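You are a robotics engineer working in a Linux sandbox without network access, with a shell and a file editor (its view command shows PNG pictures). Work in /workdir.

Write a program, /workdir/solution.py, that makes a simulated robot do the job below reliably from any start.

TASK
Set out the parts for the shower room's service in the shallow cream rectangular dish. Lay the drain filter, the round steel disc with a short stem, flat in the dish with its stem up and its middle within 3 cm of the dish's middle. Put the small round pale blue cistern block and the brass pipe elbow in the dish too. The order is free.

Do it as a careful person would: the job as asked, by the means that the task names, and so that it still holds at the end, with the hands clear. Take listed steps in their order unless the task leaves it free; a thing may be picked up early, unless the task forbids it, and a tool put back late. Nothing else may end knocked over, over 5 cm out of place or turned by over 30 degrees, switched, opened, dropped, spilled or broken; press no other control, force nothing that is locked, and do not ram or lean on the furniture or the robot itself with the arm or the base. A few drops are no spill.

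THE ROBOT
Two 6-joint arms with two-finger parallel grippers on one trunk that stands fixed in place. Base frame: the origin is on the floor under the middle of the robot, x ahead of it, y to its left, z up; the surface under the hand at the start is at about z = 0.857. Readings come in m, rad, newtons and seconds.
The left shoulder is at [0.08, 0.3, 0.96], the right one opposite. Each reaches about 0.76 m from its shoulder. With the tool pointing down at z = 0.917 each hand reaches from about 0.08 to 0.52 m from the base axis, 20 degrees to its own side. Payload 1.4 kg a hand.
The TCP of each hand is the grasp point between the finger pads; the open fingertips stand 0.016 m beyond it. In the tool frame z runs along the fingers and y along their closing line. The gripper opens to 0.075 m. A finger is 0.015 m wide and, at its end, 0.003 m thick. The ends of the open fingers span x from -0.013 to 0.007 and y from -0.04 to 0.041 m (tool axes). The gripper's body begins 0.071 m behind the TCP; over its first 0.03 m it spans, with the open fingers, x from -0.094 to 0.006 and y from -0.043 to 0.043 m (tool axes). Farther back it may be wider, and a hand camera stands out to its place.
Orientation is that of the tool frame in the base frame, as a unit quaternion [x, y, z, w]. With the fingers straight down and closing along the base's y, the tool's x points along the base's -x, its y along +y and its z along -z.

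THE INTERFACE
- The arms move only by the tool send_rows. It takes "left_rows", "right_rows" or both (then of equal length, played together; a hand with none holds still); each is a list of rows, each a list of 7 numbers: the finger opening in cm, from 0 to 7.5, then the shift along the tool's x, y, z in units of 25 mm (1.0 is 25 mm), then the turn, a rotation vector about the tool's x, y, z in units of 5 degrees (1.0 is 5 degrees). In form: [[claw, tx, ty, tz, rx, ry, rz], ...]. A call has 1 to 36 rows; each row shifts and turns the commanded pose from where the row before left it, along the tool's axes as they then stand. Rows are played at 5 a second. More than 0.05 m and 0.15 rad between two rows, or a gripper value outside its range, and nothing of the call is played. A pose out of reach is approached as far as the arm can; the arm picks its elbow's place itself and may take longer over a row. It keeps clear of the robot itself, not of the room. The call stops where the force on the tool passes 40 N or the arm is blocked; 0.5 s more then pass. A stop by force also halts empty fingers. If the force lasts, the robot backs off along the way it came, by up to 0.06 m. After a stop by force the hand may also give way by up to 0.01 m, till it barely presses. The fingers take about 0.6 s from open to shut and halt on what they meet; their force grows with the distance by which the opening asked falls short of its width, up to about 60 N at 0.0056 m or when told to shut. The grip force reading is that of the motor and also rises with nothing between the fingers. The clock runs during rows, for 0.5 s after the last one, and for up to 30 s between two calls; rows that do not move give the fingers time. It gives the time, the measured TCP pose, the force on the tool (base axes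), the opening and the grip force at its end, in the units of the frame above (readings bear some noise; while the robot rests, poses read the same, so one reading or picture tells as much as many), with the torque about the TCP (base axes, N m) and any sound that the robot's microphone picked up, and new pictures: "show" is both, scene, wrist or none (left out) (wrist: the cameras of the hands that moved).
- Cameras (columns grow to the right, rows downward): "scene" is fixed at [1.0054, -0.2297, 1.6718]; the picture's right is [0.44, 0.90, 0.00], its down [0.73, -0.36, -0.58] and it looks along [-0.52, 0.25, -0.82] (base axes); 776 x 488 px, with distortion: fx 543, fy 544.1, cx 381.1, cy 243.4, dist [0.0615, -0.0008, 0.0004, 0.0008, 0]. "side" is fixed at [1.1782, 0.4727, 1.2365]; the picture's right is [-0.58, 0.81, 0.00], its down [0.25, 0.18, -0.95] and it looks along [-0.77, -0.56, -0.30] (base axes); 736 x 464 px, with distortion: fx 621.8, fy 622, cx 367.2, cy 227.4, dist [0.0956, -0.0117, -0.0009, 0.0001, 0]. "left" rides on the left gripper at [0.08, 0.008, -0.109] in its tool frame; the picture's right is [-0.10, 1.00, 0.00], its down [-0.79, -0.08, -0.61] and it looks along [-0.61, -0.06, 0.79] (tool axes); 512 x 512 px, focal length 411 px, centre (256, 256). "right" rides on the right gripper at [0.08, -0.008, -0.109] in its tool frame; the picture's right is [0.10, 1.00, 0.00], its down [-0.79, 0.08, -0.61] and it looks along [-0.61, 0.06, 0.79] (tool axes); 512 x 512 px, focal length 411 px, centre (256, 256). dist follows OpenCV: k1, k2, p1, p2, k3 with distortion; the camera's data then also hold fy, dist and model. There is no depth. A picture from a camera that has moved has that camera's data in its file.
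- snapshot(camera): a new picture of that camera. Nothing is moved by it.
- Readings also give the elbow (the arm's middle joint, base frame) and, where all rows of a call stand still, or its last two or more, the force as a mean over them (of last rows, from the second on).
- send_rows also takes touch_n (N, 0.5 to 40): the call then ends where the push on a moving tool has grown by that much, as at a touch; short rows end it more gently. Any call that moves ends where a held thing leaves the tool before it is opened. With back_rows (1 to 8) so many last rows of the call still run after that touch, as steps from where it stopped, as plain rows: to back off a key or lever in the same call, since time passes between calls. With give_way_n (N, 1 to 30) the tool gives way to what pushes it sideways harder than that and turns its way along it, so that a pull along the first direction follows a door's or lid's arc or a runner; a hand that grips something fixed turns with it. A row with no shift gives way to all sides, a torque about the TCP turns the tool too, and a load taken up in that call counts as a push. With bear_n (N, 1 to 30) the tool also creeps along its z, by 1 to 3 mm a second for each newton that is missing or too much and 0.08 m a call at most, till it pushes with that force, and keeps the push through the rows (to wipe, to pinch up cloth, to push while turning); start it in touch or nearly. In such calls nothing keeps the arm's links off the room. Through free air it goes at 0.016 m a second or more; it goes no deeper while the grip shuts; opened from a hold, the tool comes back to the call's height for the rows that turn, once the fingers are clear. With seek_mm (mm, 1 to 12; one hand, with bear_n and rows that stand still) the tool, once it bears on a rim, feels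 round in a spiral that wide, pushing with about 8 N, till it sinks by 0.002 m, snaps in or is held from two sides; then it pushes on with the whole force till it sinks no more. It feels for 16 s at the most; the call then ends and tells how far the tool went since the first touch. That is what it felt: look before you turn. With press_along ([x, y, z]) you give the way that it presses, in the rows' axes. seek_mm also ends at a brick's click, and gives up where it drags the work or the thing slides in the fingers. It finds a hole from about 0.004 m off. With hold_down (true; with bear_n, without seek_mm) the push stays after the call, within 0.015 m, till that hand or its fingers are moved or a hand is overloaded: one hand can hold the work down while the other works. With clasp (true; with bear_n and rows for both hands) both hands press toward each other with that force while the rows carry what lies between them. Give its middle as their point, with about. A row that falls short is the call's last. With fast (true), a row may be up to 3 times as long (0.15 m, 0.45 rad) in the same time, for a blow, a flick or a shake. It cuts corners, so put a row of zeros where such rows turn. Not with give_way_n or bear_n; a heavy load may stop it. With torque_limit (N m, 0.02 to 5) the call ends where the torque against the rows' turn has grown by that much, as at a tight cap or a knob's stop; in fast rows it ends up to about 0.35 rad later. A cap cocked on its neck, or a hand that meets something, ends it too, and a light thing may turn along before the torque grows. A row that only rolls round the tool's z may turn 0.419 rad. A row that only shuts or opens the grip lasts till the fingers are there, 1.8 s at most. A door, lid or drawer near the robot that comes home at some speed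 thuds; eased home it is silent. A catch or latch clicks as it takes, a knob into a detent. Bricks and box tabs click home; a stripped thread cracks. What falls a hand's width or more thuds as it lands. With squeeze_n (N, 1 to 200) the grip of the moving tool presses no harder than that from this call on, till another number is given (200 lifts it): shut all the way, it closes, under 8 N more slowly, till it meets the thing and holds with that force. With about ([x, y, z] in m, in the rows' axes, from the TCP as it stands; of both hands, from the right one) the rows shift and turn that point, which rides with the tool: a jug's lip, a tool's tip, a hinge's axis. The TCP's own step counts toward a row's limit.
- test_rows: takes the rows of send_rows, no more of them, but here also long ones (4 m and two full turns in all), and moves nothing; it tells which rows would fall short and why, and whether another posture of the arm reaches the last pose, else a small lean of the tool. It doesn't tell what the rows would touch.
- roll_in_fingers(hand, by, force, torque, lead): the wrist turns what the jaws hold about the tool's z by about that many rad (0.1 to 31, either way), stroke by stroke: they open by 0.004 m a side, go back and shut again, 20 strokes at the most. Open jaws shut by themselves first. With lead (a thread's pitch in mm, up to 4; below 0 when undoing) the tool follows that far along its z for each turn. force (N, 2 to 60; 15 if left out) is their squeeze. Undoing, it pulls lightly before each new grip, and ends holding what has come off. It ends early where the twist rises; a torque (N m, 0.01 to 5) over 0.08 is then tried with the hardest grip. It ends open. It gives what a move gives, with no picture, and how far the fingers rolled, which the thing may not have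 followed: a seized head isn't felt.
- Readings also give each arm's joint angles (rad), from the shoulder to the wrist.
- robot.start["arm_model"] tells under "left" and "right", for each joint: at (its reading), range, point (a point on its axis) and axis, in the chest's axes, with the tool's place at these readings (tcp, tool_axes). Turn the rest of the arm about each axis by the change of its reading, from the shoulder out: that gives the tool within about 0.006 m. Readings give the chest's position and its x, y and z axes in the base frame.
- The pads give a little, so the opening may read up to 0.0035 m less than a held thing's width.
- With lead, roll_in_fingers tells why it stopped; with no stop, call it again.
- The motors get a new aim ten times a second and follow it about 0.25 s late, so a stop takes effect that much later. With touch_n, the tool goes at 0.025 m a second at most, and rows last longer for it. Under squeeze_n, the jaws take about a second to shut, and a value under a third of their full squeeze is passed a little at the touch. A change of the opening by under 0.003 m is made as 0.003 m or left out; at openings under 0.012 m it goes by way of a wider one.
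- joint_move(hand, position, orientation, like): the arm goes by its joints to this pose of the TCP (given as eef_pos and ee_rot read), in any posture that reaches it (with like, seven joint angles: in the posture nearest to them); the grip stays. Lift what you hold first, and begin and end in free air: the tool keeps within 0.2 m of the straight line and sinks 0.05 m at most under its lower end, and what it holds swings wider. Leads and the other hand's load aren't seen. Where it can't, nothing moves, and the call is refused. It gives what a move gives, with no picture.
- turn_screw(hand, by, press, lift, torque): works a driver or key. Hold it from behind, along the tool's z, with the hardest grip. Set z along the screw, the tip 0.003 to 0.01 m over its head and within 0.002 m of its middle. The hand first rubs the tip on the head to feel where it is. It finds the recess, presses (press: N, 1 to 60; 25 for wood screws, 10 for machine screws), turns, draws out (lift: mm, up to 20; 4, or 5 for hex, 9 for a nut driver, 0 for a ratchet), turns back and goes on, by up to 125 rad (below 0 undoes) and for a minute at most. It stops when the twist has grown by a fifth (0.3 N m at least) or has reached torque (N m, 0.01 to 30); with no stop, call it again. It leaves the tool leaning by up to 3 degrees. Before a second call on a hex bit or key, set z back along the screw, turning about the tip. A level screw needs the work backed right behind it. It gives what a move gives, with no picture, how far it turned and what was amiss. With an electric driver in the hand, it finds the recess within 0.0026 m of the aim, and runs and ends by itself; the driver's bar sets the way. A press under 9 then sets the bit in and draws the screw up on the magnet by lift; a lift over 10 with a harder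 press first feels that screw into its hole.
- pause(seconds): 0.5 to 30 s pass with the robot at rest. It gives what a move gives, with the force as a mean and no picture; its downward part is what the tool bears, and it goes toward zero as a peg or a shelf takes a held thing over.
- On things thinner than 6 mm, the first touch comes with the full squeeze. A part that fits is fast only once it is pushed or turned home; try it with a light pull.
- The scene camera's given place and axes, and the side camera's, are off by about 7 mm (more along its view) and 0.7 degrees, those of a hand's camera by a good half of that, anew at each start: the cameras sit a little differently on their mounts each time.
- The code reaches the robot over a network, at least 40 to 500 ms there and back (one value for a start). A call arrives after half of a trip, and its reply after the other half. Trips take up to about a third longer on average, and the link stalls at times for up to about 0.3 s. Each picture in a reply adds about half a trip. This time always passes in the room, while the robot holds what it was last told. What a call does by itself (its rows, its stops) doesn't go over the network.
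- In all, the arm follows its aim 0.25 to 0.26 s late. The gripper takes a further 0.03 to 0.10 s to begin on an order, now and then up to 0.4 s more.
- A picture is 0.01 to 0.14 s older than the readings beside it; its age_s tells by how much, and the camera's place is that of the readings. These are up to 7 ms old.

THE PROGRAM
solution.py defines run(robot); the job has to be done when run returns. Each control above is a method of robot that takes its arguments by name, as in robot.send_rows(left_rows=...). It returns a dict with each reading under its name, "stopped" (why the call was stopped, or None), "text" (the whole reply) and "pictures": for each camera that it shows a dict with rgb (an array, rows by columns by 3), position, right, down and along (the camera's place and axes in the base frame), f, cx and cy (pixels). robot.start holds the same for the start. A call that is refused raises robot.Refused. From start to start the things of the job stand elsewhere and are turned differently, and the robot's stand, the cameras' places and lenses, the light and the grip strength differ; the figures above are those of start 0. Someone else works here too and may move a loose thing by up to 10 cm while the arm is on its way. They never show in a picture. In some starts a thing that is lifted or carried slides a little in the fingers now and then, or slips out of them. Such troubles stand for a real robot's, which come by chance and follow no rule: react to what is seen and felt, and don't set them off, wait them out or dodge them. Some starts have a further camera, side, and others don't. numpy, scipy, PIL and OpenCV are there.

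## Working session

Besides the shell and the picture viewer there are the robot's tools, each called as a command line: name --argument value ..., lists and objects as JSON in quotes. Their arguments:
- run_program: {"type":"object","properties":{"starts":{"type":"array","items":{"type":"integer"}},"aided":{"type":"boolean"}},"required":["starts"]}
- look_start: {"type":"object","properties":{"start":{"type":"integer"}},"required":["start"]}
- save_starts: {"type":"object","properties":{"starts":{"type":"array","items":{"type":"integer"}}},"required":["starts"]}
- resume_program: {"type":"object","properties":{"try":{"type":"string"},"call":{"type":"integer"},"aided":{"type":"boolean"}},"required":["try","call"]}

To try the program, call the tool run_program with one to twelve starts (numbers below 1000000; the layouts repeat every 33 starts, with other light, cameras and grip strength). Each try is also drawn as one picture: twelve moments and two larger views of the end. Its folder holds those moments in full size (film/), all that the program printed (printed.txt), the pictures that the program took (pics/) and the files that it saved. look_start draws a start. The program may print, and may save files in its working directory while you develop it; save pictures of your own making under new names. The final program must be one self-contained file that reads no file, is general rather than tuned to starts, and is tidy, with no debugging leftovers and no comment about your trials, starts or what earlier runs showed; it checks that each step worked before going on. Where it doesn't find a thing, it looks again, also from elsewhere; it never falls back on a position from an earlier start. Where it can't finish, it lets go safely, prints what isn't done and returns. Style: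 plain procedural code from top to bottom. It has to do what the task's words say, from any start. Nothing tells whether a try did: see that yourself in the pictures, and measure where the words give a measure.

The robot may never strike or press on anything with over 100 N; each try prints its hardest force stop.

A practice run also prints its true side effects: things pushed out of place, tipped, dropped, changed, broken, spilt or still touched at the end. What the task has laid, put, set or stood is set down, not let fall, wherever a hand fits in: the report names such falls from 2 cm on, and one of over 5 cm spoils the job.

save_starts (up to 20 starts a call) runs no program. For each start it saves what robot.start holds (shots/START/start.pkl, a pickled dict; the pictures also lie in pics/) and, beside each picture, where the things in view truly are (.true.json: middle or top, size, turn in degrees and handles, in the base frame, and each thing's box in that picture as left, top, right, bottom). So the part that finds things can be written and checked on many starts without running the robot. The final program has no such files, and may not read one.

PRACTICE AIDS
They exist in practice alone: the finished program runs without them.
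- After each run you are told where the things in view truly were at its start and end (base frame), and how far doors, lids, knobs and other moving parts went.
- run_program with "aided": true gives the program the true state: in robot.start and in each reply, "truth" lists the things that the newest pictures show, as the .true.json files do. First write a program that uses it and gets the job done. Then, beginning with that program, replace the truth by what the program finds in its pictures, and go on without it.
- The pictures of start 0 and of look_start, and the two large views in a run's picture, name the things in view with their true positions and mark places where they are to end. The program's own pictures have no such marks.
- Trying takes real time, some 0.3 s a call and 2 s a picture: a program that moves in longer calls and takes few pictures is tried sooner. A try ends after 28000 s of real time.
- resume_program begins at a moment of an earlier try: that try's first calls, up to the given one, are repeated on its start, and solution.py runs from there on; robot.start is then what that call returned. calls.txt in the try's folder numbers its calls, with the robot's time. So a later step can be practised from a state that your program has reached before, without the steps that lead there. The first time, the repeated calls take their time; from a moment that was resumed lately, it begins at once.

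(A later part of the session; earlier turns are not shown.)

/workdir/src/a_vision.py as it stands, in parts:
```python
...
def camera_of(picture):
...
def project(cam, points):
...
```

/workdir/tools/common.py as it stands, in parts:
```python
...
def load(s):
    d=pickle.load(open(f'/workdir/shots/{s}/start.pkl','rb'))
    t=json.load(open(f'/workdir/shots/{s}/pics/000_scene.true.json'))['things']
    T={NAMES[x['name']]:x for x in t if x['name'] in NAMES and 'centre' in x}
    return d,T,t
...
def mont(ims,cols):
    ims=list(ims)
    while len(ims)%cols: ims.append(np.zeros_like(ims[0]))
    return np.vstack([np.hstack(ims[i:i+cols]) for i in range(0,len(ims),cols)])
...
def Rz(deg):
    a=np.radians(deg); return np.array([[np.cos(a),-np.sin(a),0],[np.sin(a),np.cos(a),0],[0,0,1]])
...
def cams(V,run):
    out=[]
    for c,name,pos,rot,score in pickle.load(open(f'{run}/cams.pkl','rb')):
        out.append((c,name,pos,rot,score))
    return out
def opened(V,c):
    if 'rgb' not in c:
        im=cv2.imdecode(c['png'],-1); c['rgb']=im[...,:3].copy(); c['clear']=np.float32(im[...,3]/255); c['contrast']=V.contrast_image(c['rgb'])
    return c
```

```bash
cd /workdir; for s in 2 7 11; do echo == $s; grep -v " see " runs/007_start$s/log.txt | tail -13 | cut -c1-150; done; grep -h -B1 -A1 STOP runs/007_start{0,1,4}/log.txt | cut -c1-200
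```

```text
== 2
71    move right [ 0.571 -0.236  0.934] [ 1.4 -1.9 -1.2] [[-2, -11, -6, 3, -5, -4], [4, 7, 1, -1, 3, 1]]
72    move right [ 0.571 -0.236  0.934] [ 1.  -0.4 -1. ] [[-2, -11, -11, 3, -7, -4], [4, 7, 1, 9, 3, 1]]
72  follow elbow [-1.1  0.8  1.5]
75  closed 0.0435 29.6
75  release right elbow cost 5.7 spot [-0.078 -0.027  0.004] swing 10.0 nod 12.0 spare 0.015
78    move right [ 0.572 -0.236  0.976] [-1.  -0.5 -7.1] [[-2, -21, -8, -8, -2, -3], [4, 11, -2, 0, 8, 3]]
79    move right [ 0.572 -0.236  0.976] [0.3 0.  1.8] [[-2, -19, -7, -8, -2, -3], [4, 11, -2, 0, 8, 3]]
82    move right [ 0.678 -0.074  0.942] [ 3.1 -2.5  6.6] [[-2, -21, -8, -8, -2, -3], [4, 11, -2, 0, 8, 3]]
83    move right [ 0.678 -0.074  0.942] [ 3.3 -1.5  6.9] [[-2, -21, -8, -8, -2, -3], [4, 11, -2, 0, 8, 3]]
84    move right [ 0.678 -0.074  0.942] [ 3.  -0.9  7.6] [[-2, -21, -8, -8, -2, -3], [4, 11, -2, 0, 8, 3]]
85    move right [ 0.678 -0.074  0.942] [ 4.1 -0.5  5.7] [[-2, -21, -8, -8, -2, -3], [4, 11, -2, 0, 8, 3]]
87    move right [ 0.678 -0.074  0.905] [17.7  6.1 40.7] [[-2, -21, -8, 26, 2, -3], [4, 28, 19, 0, 8, 3]]
88    down [18.5  6.3 43.5] [-1.0, -1.0, 5.9]
== 7
88  grasp right elbow cost 0.4 az 42.0 tilt 40.0 hi 0 sh 0.0 open 0.074 grip 0 spare 0.04
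88  grasp right elbow cost 0.4 az 42.0 tilt 40.0 hi 0 sh 0.0 open 0.074 grip 0 spare 0.04
92    move right [ 0.587 -0.246  0.965] [-1.2 -0.8 -0.6] [[-5, -12, -7, -6, -7, -5], [4, 12, 8, 5, 1, 4]]
92  follow elbow [ 1.2  0.6 -0.2]
93    move right [ 0.601 -0.23   0.952] [ 0.4  0.8 -0.1] [[-5, -12, -11, -6, -7, -5], [3, 13, 8, 5, 1, 7]]
95    move right [ 0.601 -0.23   0.924] [-0.8 -0.5 -1.7] [[-5, -12, -11, -4, -7, -5], [3, 13, 4, 5, 1, 8]]
95  follow elbow [-1.1  4.2 -0.4]
98  closed 0.044 25.8
98  release right elbow cost 1.8 spot [ 0.066 -0.018  0.004] swing -10.0 nod 9.0 spare 0.017
100    move right [ 0.602 -0.231  0.962] [-0.8 -0.2 -1.4] [[-5, -12, -11, -6, -7, -5], [3, 13, 8, 3, 1, 7]]
104    move right [0.596 0.031 0.928] [ 1.9 -2.4 -0.2] [[-5, -12, -11, -6, -7, -5], [3, 13, 8, 3, 1, 7]]
106    move right [0.596 0.031 0.891] [15.5  8.3 33.8] [[-5, -12, -11, 26, -7, -5], [4, 28, 25, 3, 1, 5]]
107    down [16.3  8.9 36.7] [2.8, 1.7, 7.1]
== 11
24  grasp left filter cost 0.0 az 0.0 tilt 40.0 hi 0 sh 0.0 open 0.046 grip 8 spare 0.103
24  grasp left filter cost 0.0 az 0.0 tilt 40.0 hi 0 sh 0.0 open 0.046 grip 8 spare 0.103
26    move left [0.08  0.635 0.966] [ 0.8 -0.6 -1.2] [[-3, -10, -12, -10, -4, -8], [3, 11, 9, 5, 1, 3]]
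26  follow filter [ 0.1  1.7 -2.8]
28    move left [0.081 0.657 0.952] [ 0.8  0.9 -0.5] [[-3, -10, -10, -9, -4, -8], [3, 8, 9, 5, -1, 1]]
30    move left [0.081 0.657 0.924] [ 0.2 -0.3 -0.6] [[-3, -10, -10, -11, -6, -8], [3, 6, 10, 5, -1, 1]]
30  follow filter [ 0.1  0.8 -0.3]
33  closed 0.0112 25.7
33  release left filter cost 0.0 spot [-0.    -0.     0.004] swing 0.0 nod 0.0 spare 0.082
35    move left [0.08  0.657 0.961] [-0.5  0.  -1. ] [[-3, -15, -5, -9, -4, -8], [3, 8, 9, -1, -1, 1]]
40    move left [0.334 0.483 0.927] [-1.9 -0.9 -2. ] [[-4, -15, -9, -10, -4, -8], [3, 8, 9, -1, -2, 4]]
42    move left [0.334 0.483 0.89 ] [19.2 12.7 25.9] [[-4, -15, -9, 25, -4, -8], [3, 29, 24, -1, -2, 1]]
44    down [21.8 14.4 28.5] [-1.1, 0.2, 9.4]
212    move right [ 0.458 -0.606  0.932] [-1.6  1.4 -3.9] [[-2, -14, -21, -5, -1, -3], [2, 12, 6, 12, 9, 1]]
216 STOP stopped in row 14 (right hand): the held thing left the tool; the commanded pose is now the measured one clock: 216.2 left_eef_pos: [0.2859, 0.4504, 1.0339] left_ee_rot: [-0.296, 0.943, 0.043
219    move right [ 0.489 -0.382  0.954] [ 2.3 -0.4  4.8] [[-2, -13, -11, -5, -1, -3], [2, 12, 6, 8, 9, 1]]
```

View /workdir/runs/007_start2/film.png

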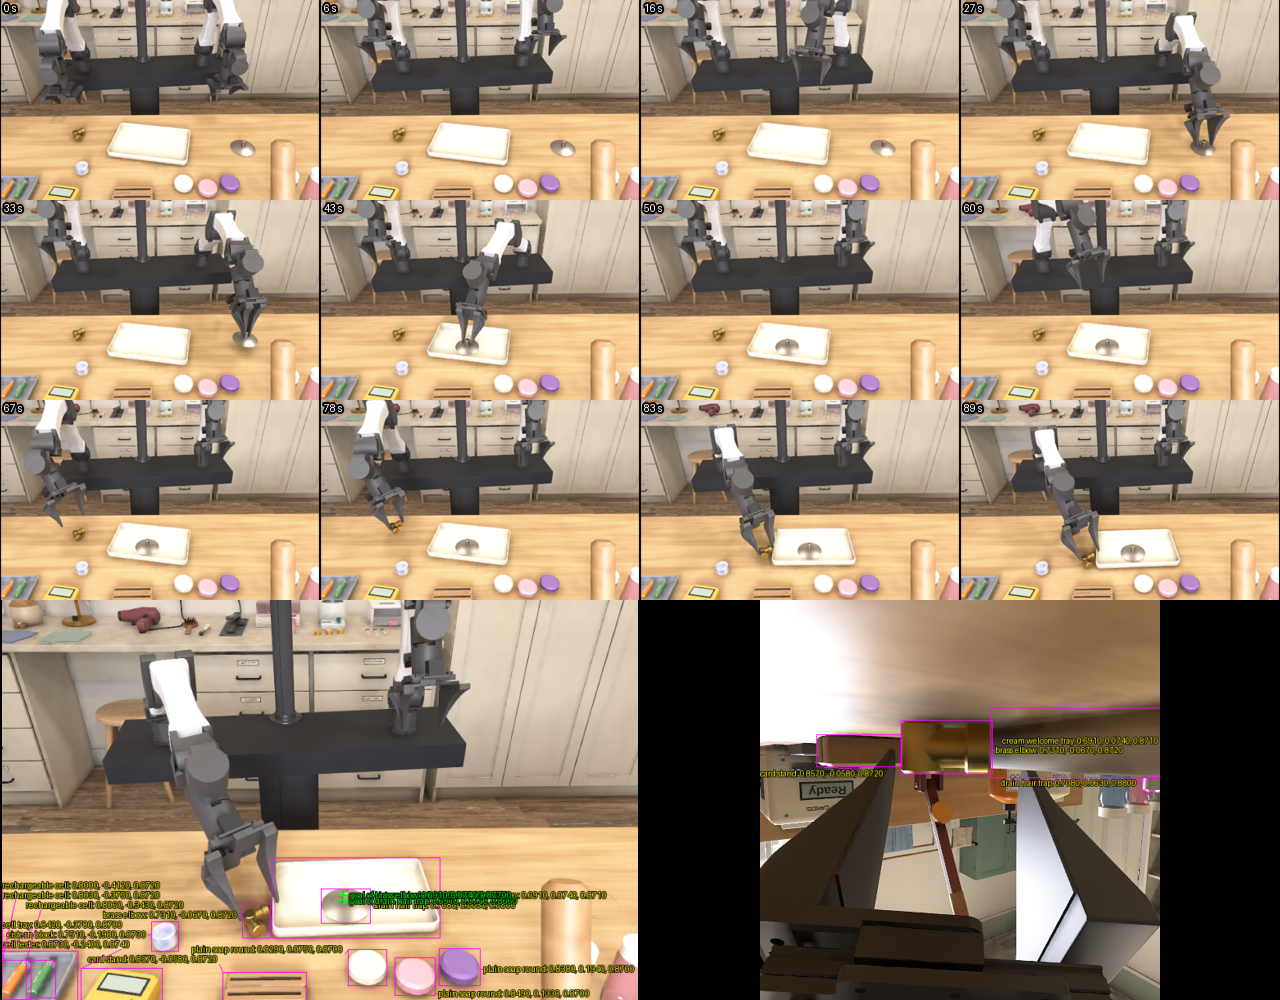

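```bash
cd /workdir; export OMP_NUM_THREADS=1 OPENBLAS_NUM_THREADS=1; for s in 2 7 11 0 1 4; do echo == $s; grep " dish " runs/007_start$s/log.txt | paste - - | head -7| cut -c1-150; done; python3 - <<'E'
import cv2,numpy as np
cv2.imwrite('view/a.png',np.vstack([cv2.imread(f'runs/007_start{s}/tiles.png') for s in (2,7,11)]))
E
```

```text
== 2
16   see 3 dish [ 0.676 -0.01   0.845] 0.75	16  dish left shift [ 1.5 24.7 35.9] twist [ 1.2  2.3 -0.9]
47   see 7 dish [0.685 0.    0.869] 0.77	47  dish left shift [-11.4  37.3  43.9] twist [ 1.5  3.2 -1.1]
60   see 11 dish [0.693 0.009 0.824] 0.72	60  dish right shift [-21.5   5.1  52.3] twist [-0.1  0.6  0. ]
== 7
18   see 3 dish [0.652 0.004 0.868] 0.83	18  dish left shift [11.8 -7.1 -1. ] twist [-1.5  1.1  1.1]
27   see 6 dish [0.664 0.002 0.864] 0.83	27  dish left shift [11.8 -6.4 -0.8] twist [-1.4  1.2  1. ]
42   see 11 dish [0.664 0.003 0.864] 0.83	42  dish left shift [11.4 -6.7 -0.8] twist [-1.5  1.1  1.1]
71   see 15 dish [0.664 0.002 0.865] 0.85	71  dish left shift [12.  -6.6 -1.5] twist [-1.6  1.3  1.1]
85   see 19 dish [0.68  0.047 0.833] 0.81	85  dish right shift [-14.5 -39.9  34.7] twist [ 0.8  0.9 -0.6]
== 11
20   see 3 dish [0.362 0.497 0.823] 0.84	20  dish left shift [-23.4 -14.1  30.3] twist [-0.3 -0.4  0.1]
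== 0
16   see 3 dish [ 0.644 -0.01   0.858] 0.69	16  dish left shift [-10.8  20.4   2.6] twist [-0.5  0.1  0.3]
43   see 7 dish [0.628 0.023 0.868] 0.74	43  dish left shift [-7.3  7.4 -7.7] twist [-1.6 -0.5  1.1]
79   see 12 dish [0.628 0.011 0.858] 0.75	79  dish right shift [7.5 5.  5.7] twist [ 0.8  1.4 -0.6]
87   see 15 dish [0.635 0.011 0.859] 0.79	87  dish right shift [7.2 5.7 8. ] twist [ 0.7  1.7 -0.5]
101   see 20 dish [0.636 0.012 0.858] 0.74	101  dish left shift [-9.2  7.  -5.8] twist [-1.8 -0.5  1.2]
129   see 24 dish [0.635 0.011 0.861] 0.74	129  dish left shift [-9.1  7.8 -5.5] twist [-1.7 -0.2  1.2]
142   see 28 dish [0.633 0.012 0.86 ] 0.78	142  dish right shift [7.5 5.3 7.5] twist [ 0.7  1.4 -0.5]
== 1
15   see 3 dish [0.585 0.034 0.849] 0.73	15  dish left shift [-1.8  9.1 -0.2] twist [-1.   0.2  0.5]
44   see 7 dish [0.58  0.052 0.853] 0.77	44  dish left shift [-0.9  0.7 -7.2] twist [-2.1 -0.4  1. ]
57   see 11 dish [0.586 0.048 0.844] 0.75	57  dish right shift [-5.3 -1.9  1.4] twist [ 0.6 -0.7 -0.3]
93   see 16 dish [0.585 0.044 0.849] 0.72	93  dish right shift [-6.8  1.6  1.3] twist [ 0.9 -0.4 -0.5]
105   see 20 dish [0.581 0.049 0.847] 0.72	105  dish right shift [-4.3 -2.8  1.6] twist [ 0.5 -0.7 -0.3]
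141   see 26 dish [0.584 0.045 0.849] 0.73	141  dish right shift [-4.5 -1.8  0. ] twist [ 0.5 -0.7 -0.3]
== 4
18   see 3 dish [ 0.565 -0.41   0.862] 0.8	18  dish right shift [-5.  25.4  2.7] twist [-0.4  0.3  0.2]
42   see 7 dish [ 0.553 -0.384  0.87 ] 0.75	42  dish right shift [ 0.1 24.6 -3.4] twist [-0.7  0.   0.3]
73   see 11 dish [0.348 0.426 0.841] 0.15	90   see 14 dish [ 0.561 -0.385  0.862] 0.79
90  dish right shift [-0.5 26.2 -0.5] twist [-0.9  0.3  0.4]	120   see 19 dish [ 0.551 -0.38   0.869] 0.78
120  dish right shift [ 8.3 22.  -5.4] twist [-1.1  0.4  0.5]	144   see 23 dish [0.337 0.397 0.843] 0.14
170   see 25 dish [0.372 0.392 0.815] 0.37	195   see 27 dish [ 0.569 -0.385  0.858] 0.78
195  dish right shift [-1.2 25.  -0.3] twist [-0.8  0.3  0.3]	220   see 33 dish [ 0.56  -0.382  0.864] 0.79
```

View /workdir/view/a.png

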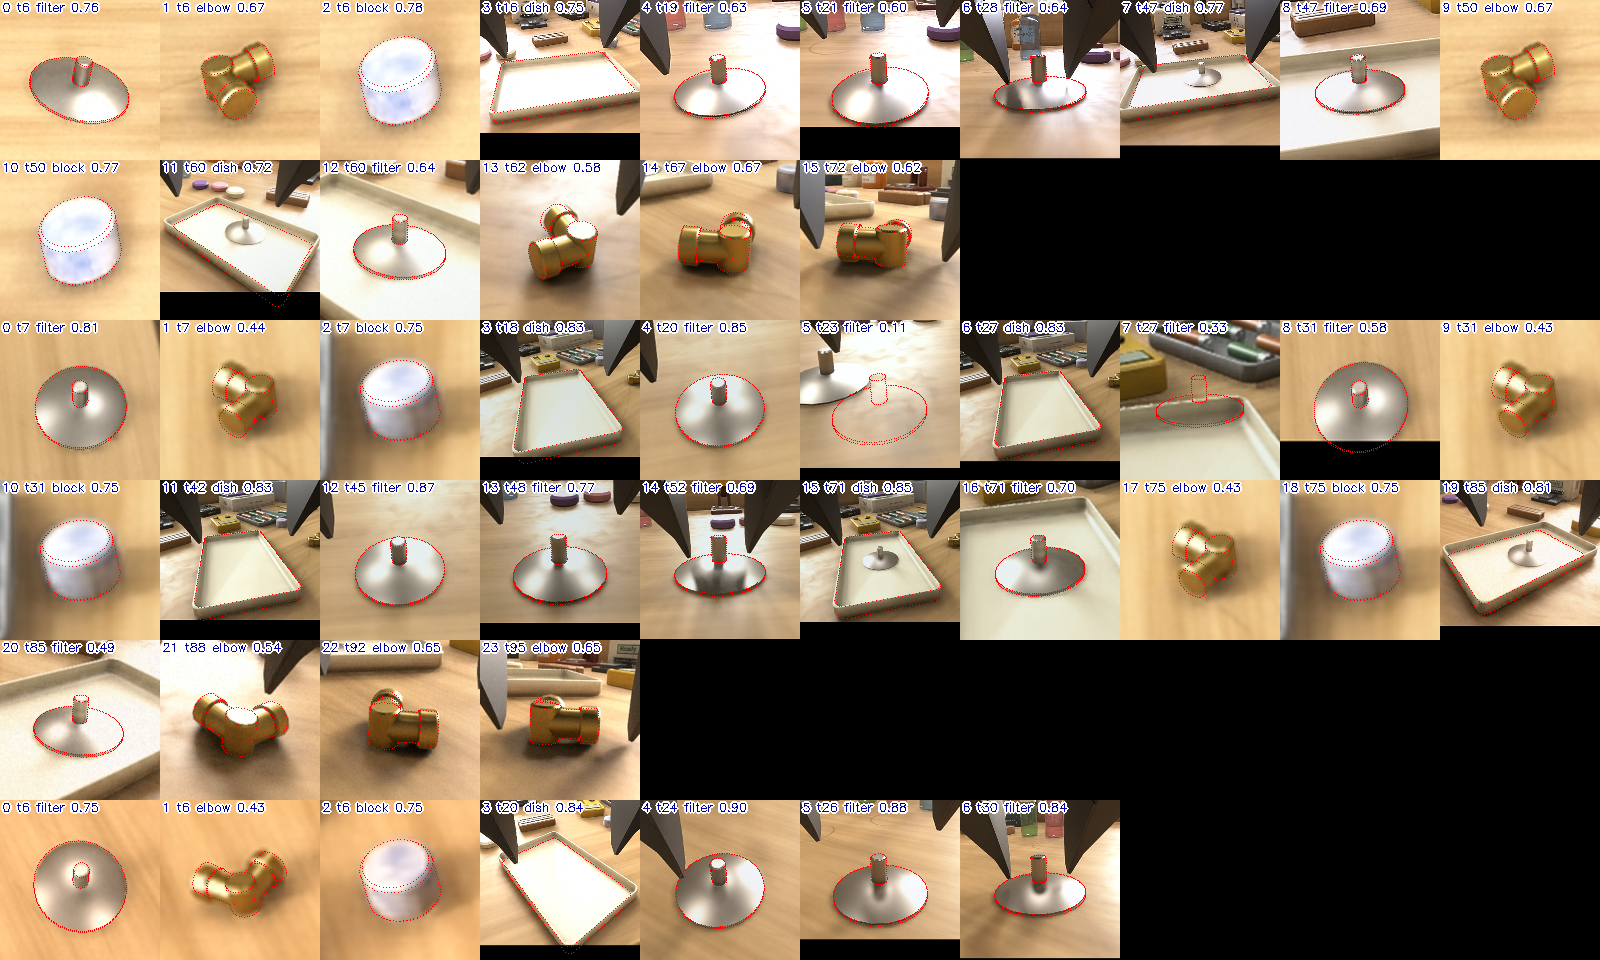

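```bash
cd /workdir; export OMP_NUM_THREADS=1 OPENBLAS_NUM_THREADS=1; cat > /tmp/z.py <<'E'
import sys; sys.path[:0]=['/workdir/tools','/workdir/src']
from common import *
import c_arm as V
ims=[]
for r,k in (('007_start2',11),('007_start7',19),('007_start0',3),('007_start7',6)):
    c,n,p,R,s=cams(V,'runs/'+r)[k]; opened(V,c); ims.append(cv2.resize(c['rgb'][:300][::-1,::-1,::-1],None,fx=1.55,fy=1.55,interpolation=cv2.INTER_CUBIC))
cv2.imwrite('view/a.png',mont(ims,2))
E
python3 /tmp/z.py
```

```text
Traceback (most recent call last):
  File "/tmp/z.py", line 6, in <module>
    c,n,p,R,s=cams(V,'runs/'+r)[k]; opened(V,c); ims.append(cv2.resize(c['rgb'][:300][::-1,::-1,::-1],None,fx=1.55,fy=1.55,interpolation=cv2.INTER_CUBIC))
              ~~~~^^^^^^^^^^^^^
  File "/workdir/tools/common.py", line 39, in cams
    for c,name,pos,rot,score in pickle.load(open(f'{run}/cams.pkl','rb')):
                                            ~~~~^^^^^^^^^^^^^^^^^^^^^^^^
FileNotFoundError: [Errno 2] No such file or directory: 'runs/007_start2/cams.pkl'
```

View /workdir/view/a.png

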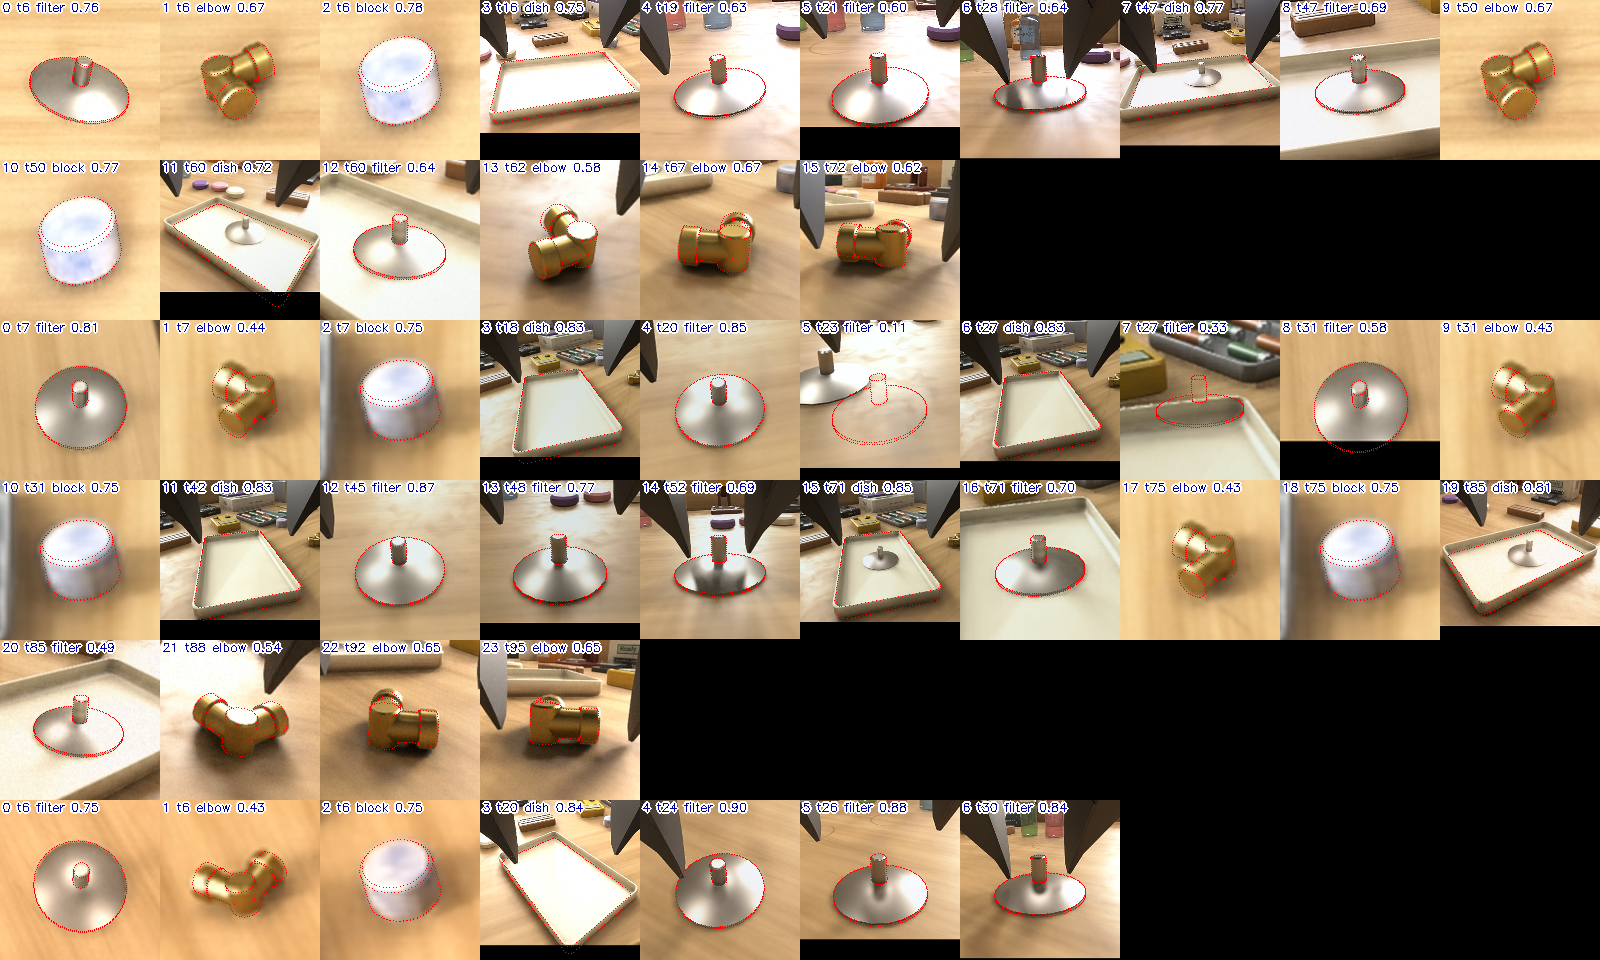

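```bash
cd /workdir; export OMP_NUM_THREADS=1 OPENBLAS_NUM_THREADS=1; ls runs/007_start2/pics | tr '\n' ' '; cat runs/007_start2/pics/$(ls runs/007_start2/pics | grep left.json | sed -n 2p) | tr -d ' \n' | cut -c1-500
```

```text
000_left.json 000_left.png 000_right.json 000_right.png 000_scene.json 000_scene.png 000_side.json 000_side.png 006_scene.json 006_scene.png 009_left.json 009_left.png 011_left.json 011_left.png 013_left.json 013_left.png 021_left.json 021_left.png 035_left.json 035_left.png 038_scene.json 038_scene.png 041_right.json 041_right.png 043_right.json 043_right.png 046_right.json 046_right.png 052_right.json 052_right.png {"position":[0.4019,0.1388,1.0609],"right":[0.4934,0.868,0.0559],"down":[0.2285,-0.1914,0.9545],"along":[0.8392,-0.4582,-0.2928],"f":410.7,"cx":256.0,"cy":256.0,"age_s":0.031}
```

```bash
cd /workdir; export OMP_NUM_THREADS=1 OPENBLAS_NUM_THREADS=1; cat >> tools/common.py <<'E'
def pic(V,path):
    d=json.load(open(path+'.json')); d['rgb']=cv2.imread(path+'.png')[...,::-1]; return V.camera_of(d)
E
cat > tools/dishset.py <<'E'
import sys; sys.path[:0]=['/workdir/tools','/workdir/src']
from common import *
import c_arm as V
def dishset(pattern='runs/00[6-9]*'):
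    D=[]; mask={}
    for r in sorted(glob.glob(pattern)):
        if not os.path.exists(r+'/cams.pkl'): continue
        for k,(c,n,p,R,s) in enumerate(cams(V,r)):
            if n=='dish' and s>0.4 and c['size'][0]==512: D.append((f'{r[5:]}:{k}',opened(V,c),p,R))
    for s,T,names in ((2,(.66,-.001,.861,75),('009_left','035_left','041_right')),(7,(.653,.014,.867,160),None),(11,(.352,.495,.859,66),None)):
        for f in sorted(glob.glob(f'runs/007_start{s}/pics/*t.png')):
            c=pic(V,f[:-4]); p=np.array(T[:3]); u=V.project(c,p)
            if abs(np.linalg.norm(c['pos']-p)-.36)<.05 and abs(u[0]-256)<70:
                c['clear']=D[0][1]['clear']*D[2][1]['clear']; D.append((f'{s}:{f[-12:-4]}',c,p,Rz(T[3])))
    return D
if __name__=='__main__':
    D=dishset(); print([d[0] for d in D])
    ims=[cv2.resize(D[k][1]['rgb'][:290][::-1,::-1,::-1],None,fx=1.55,fy=1.55,interpolation=cv2.INTER_CUBIC) for k in (-7,-2,8,-4)]
    cv2.imwrite('view/a.png',mont(ims,2))
E
python3 tools/dishset.py
```

```text
['006_start3:3', '006_start3:7', '006_start3:11', '006_start3:15', '006_start3:20', '006_start3:25', '006_start3:29', '006_start3:35', '007_start0:3', '007_start0:7', '007_start0:12', '007_start0:15', '007_start0:20', '007_start0:24', '007_start0:28', '007_start0:33', '007_start0:37', '007_start0:43', '007_start1:3', '007_start1:7', '007_start1:11', '007_start1:16', '007_start1:20', '007_start1:26', '007_start4:3', '007_start4:7', '007_start4:14', '007_start4:19', '007_start4:27', '007_start4:33', '2:009_left', '2:035_left', '2:41_right', '7:009_left', '7:017_left', '7:023_left', '7:044_left', '7:50_right', '11:009_left']
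```

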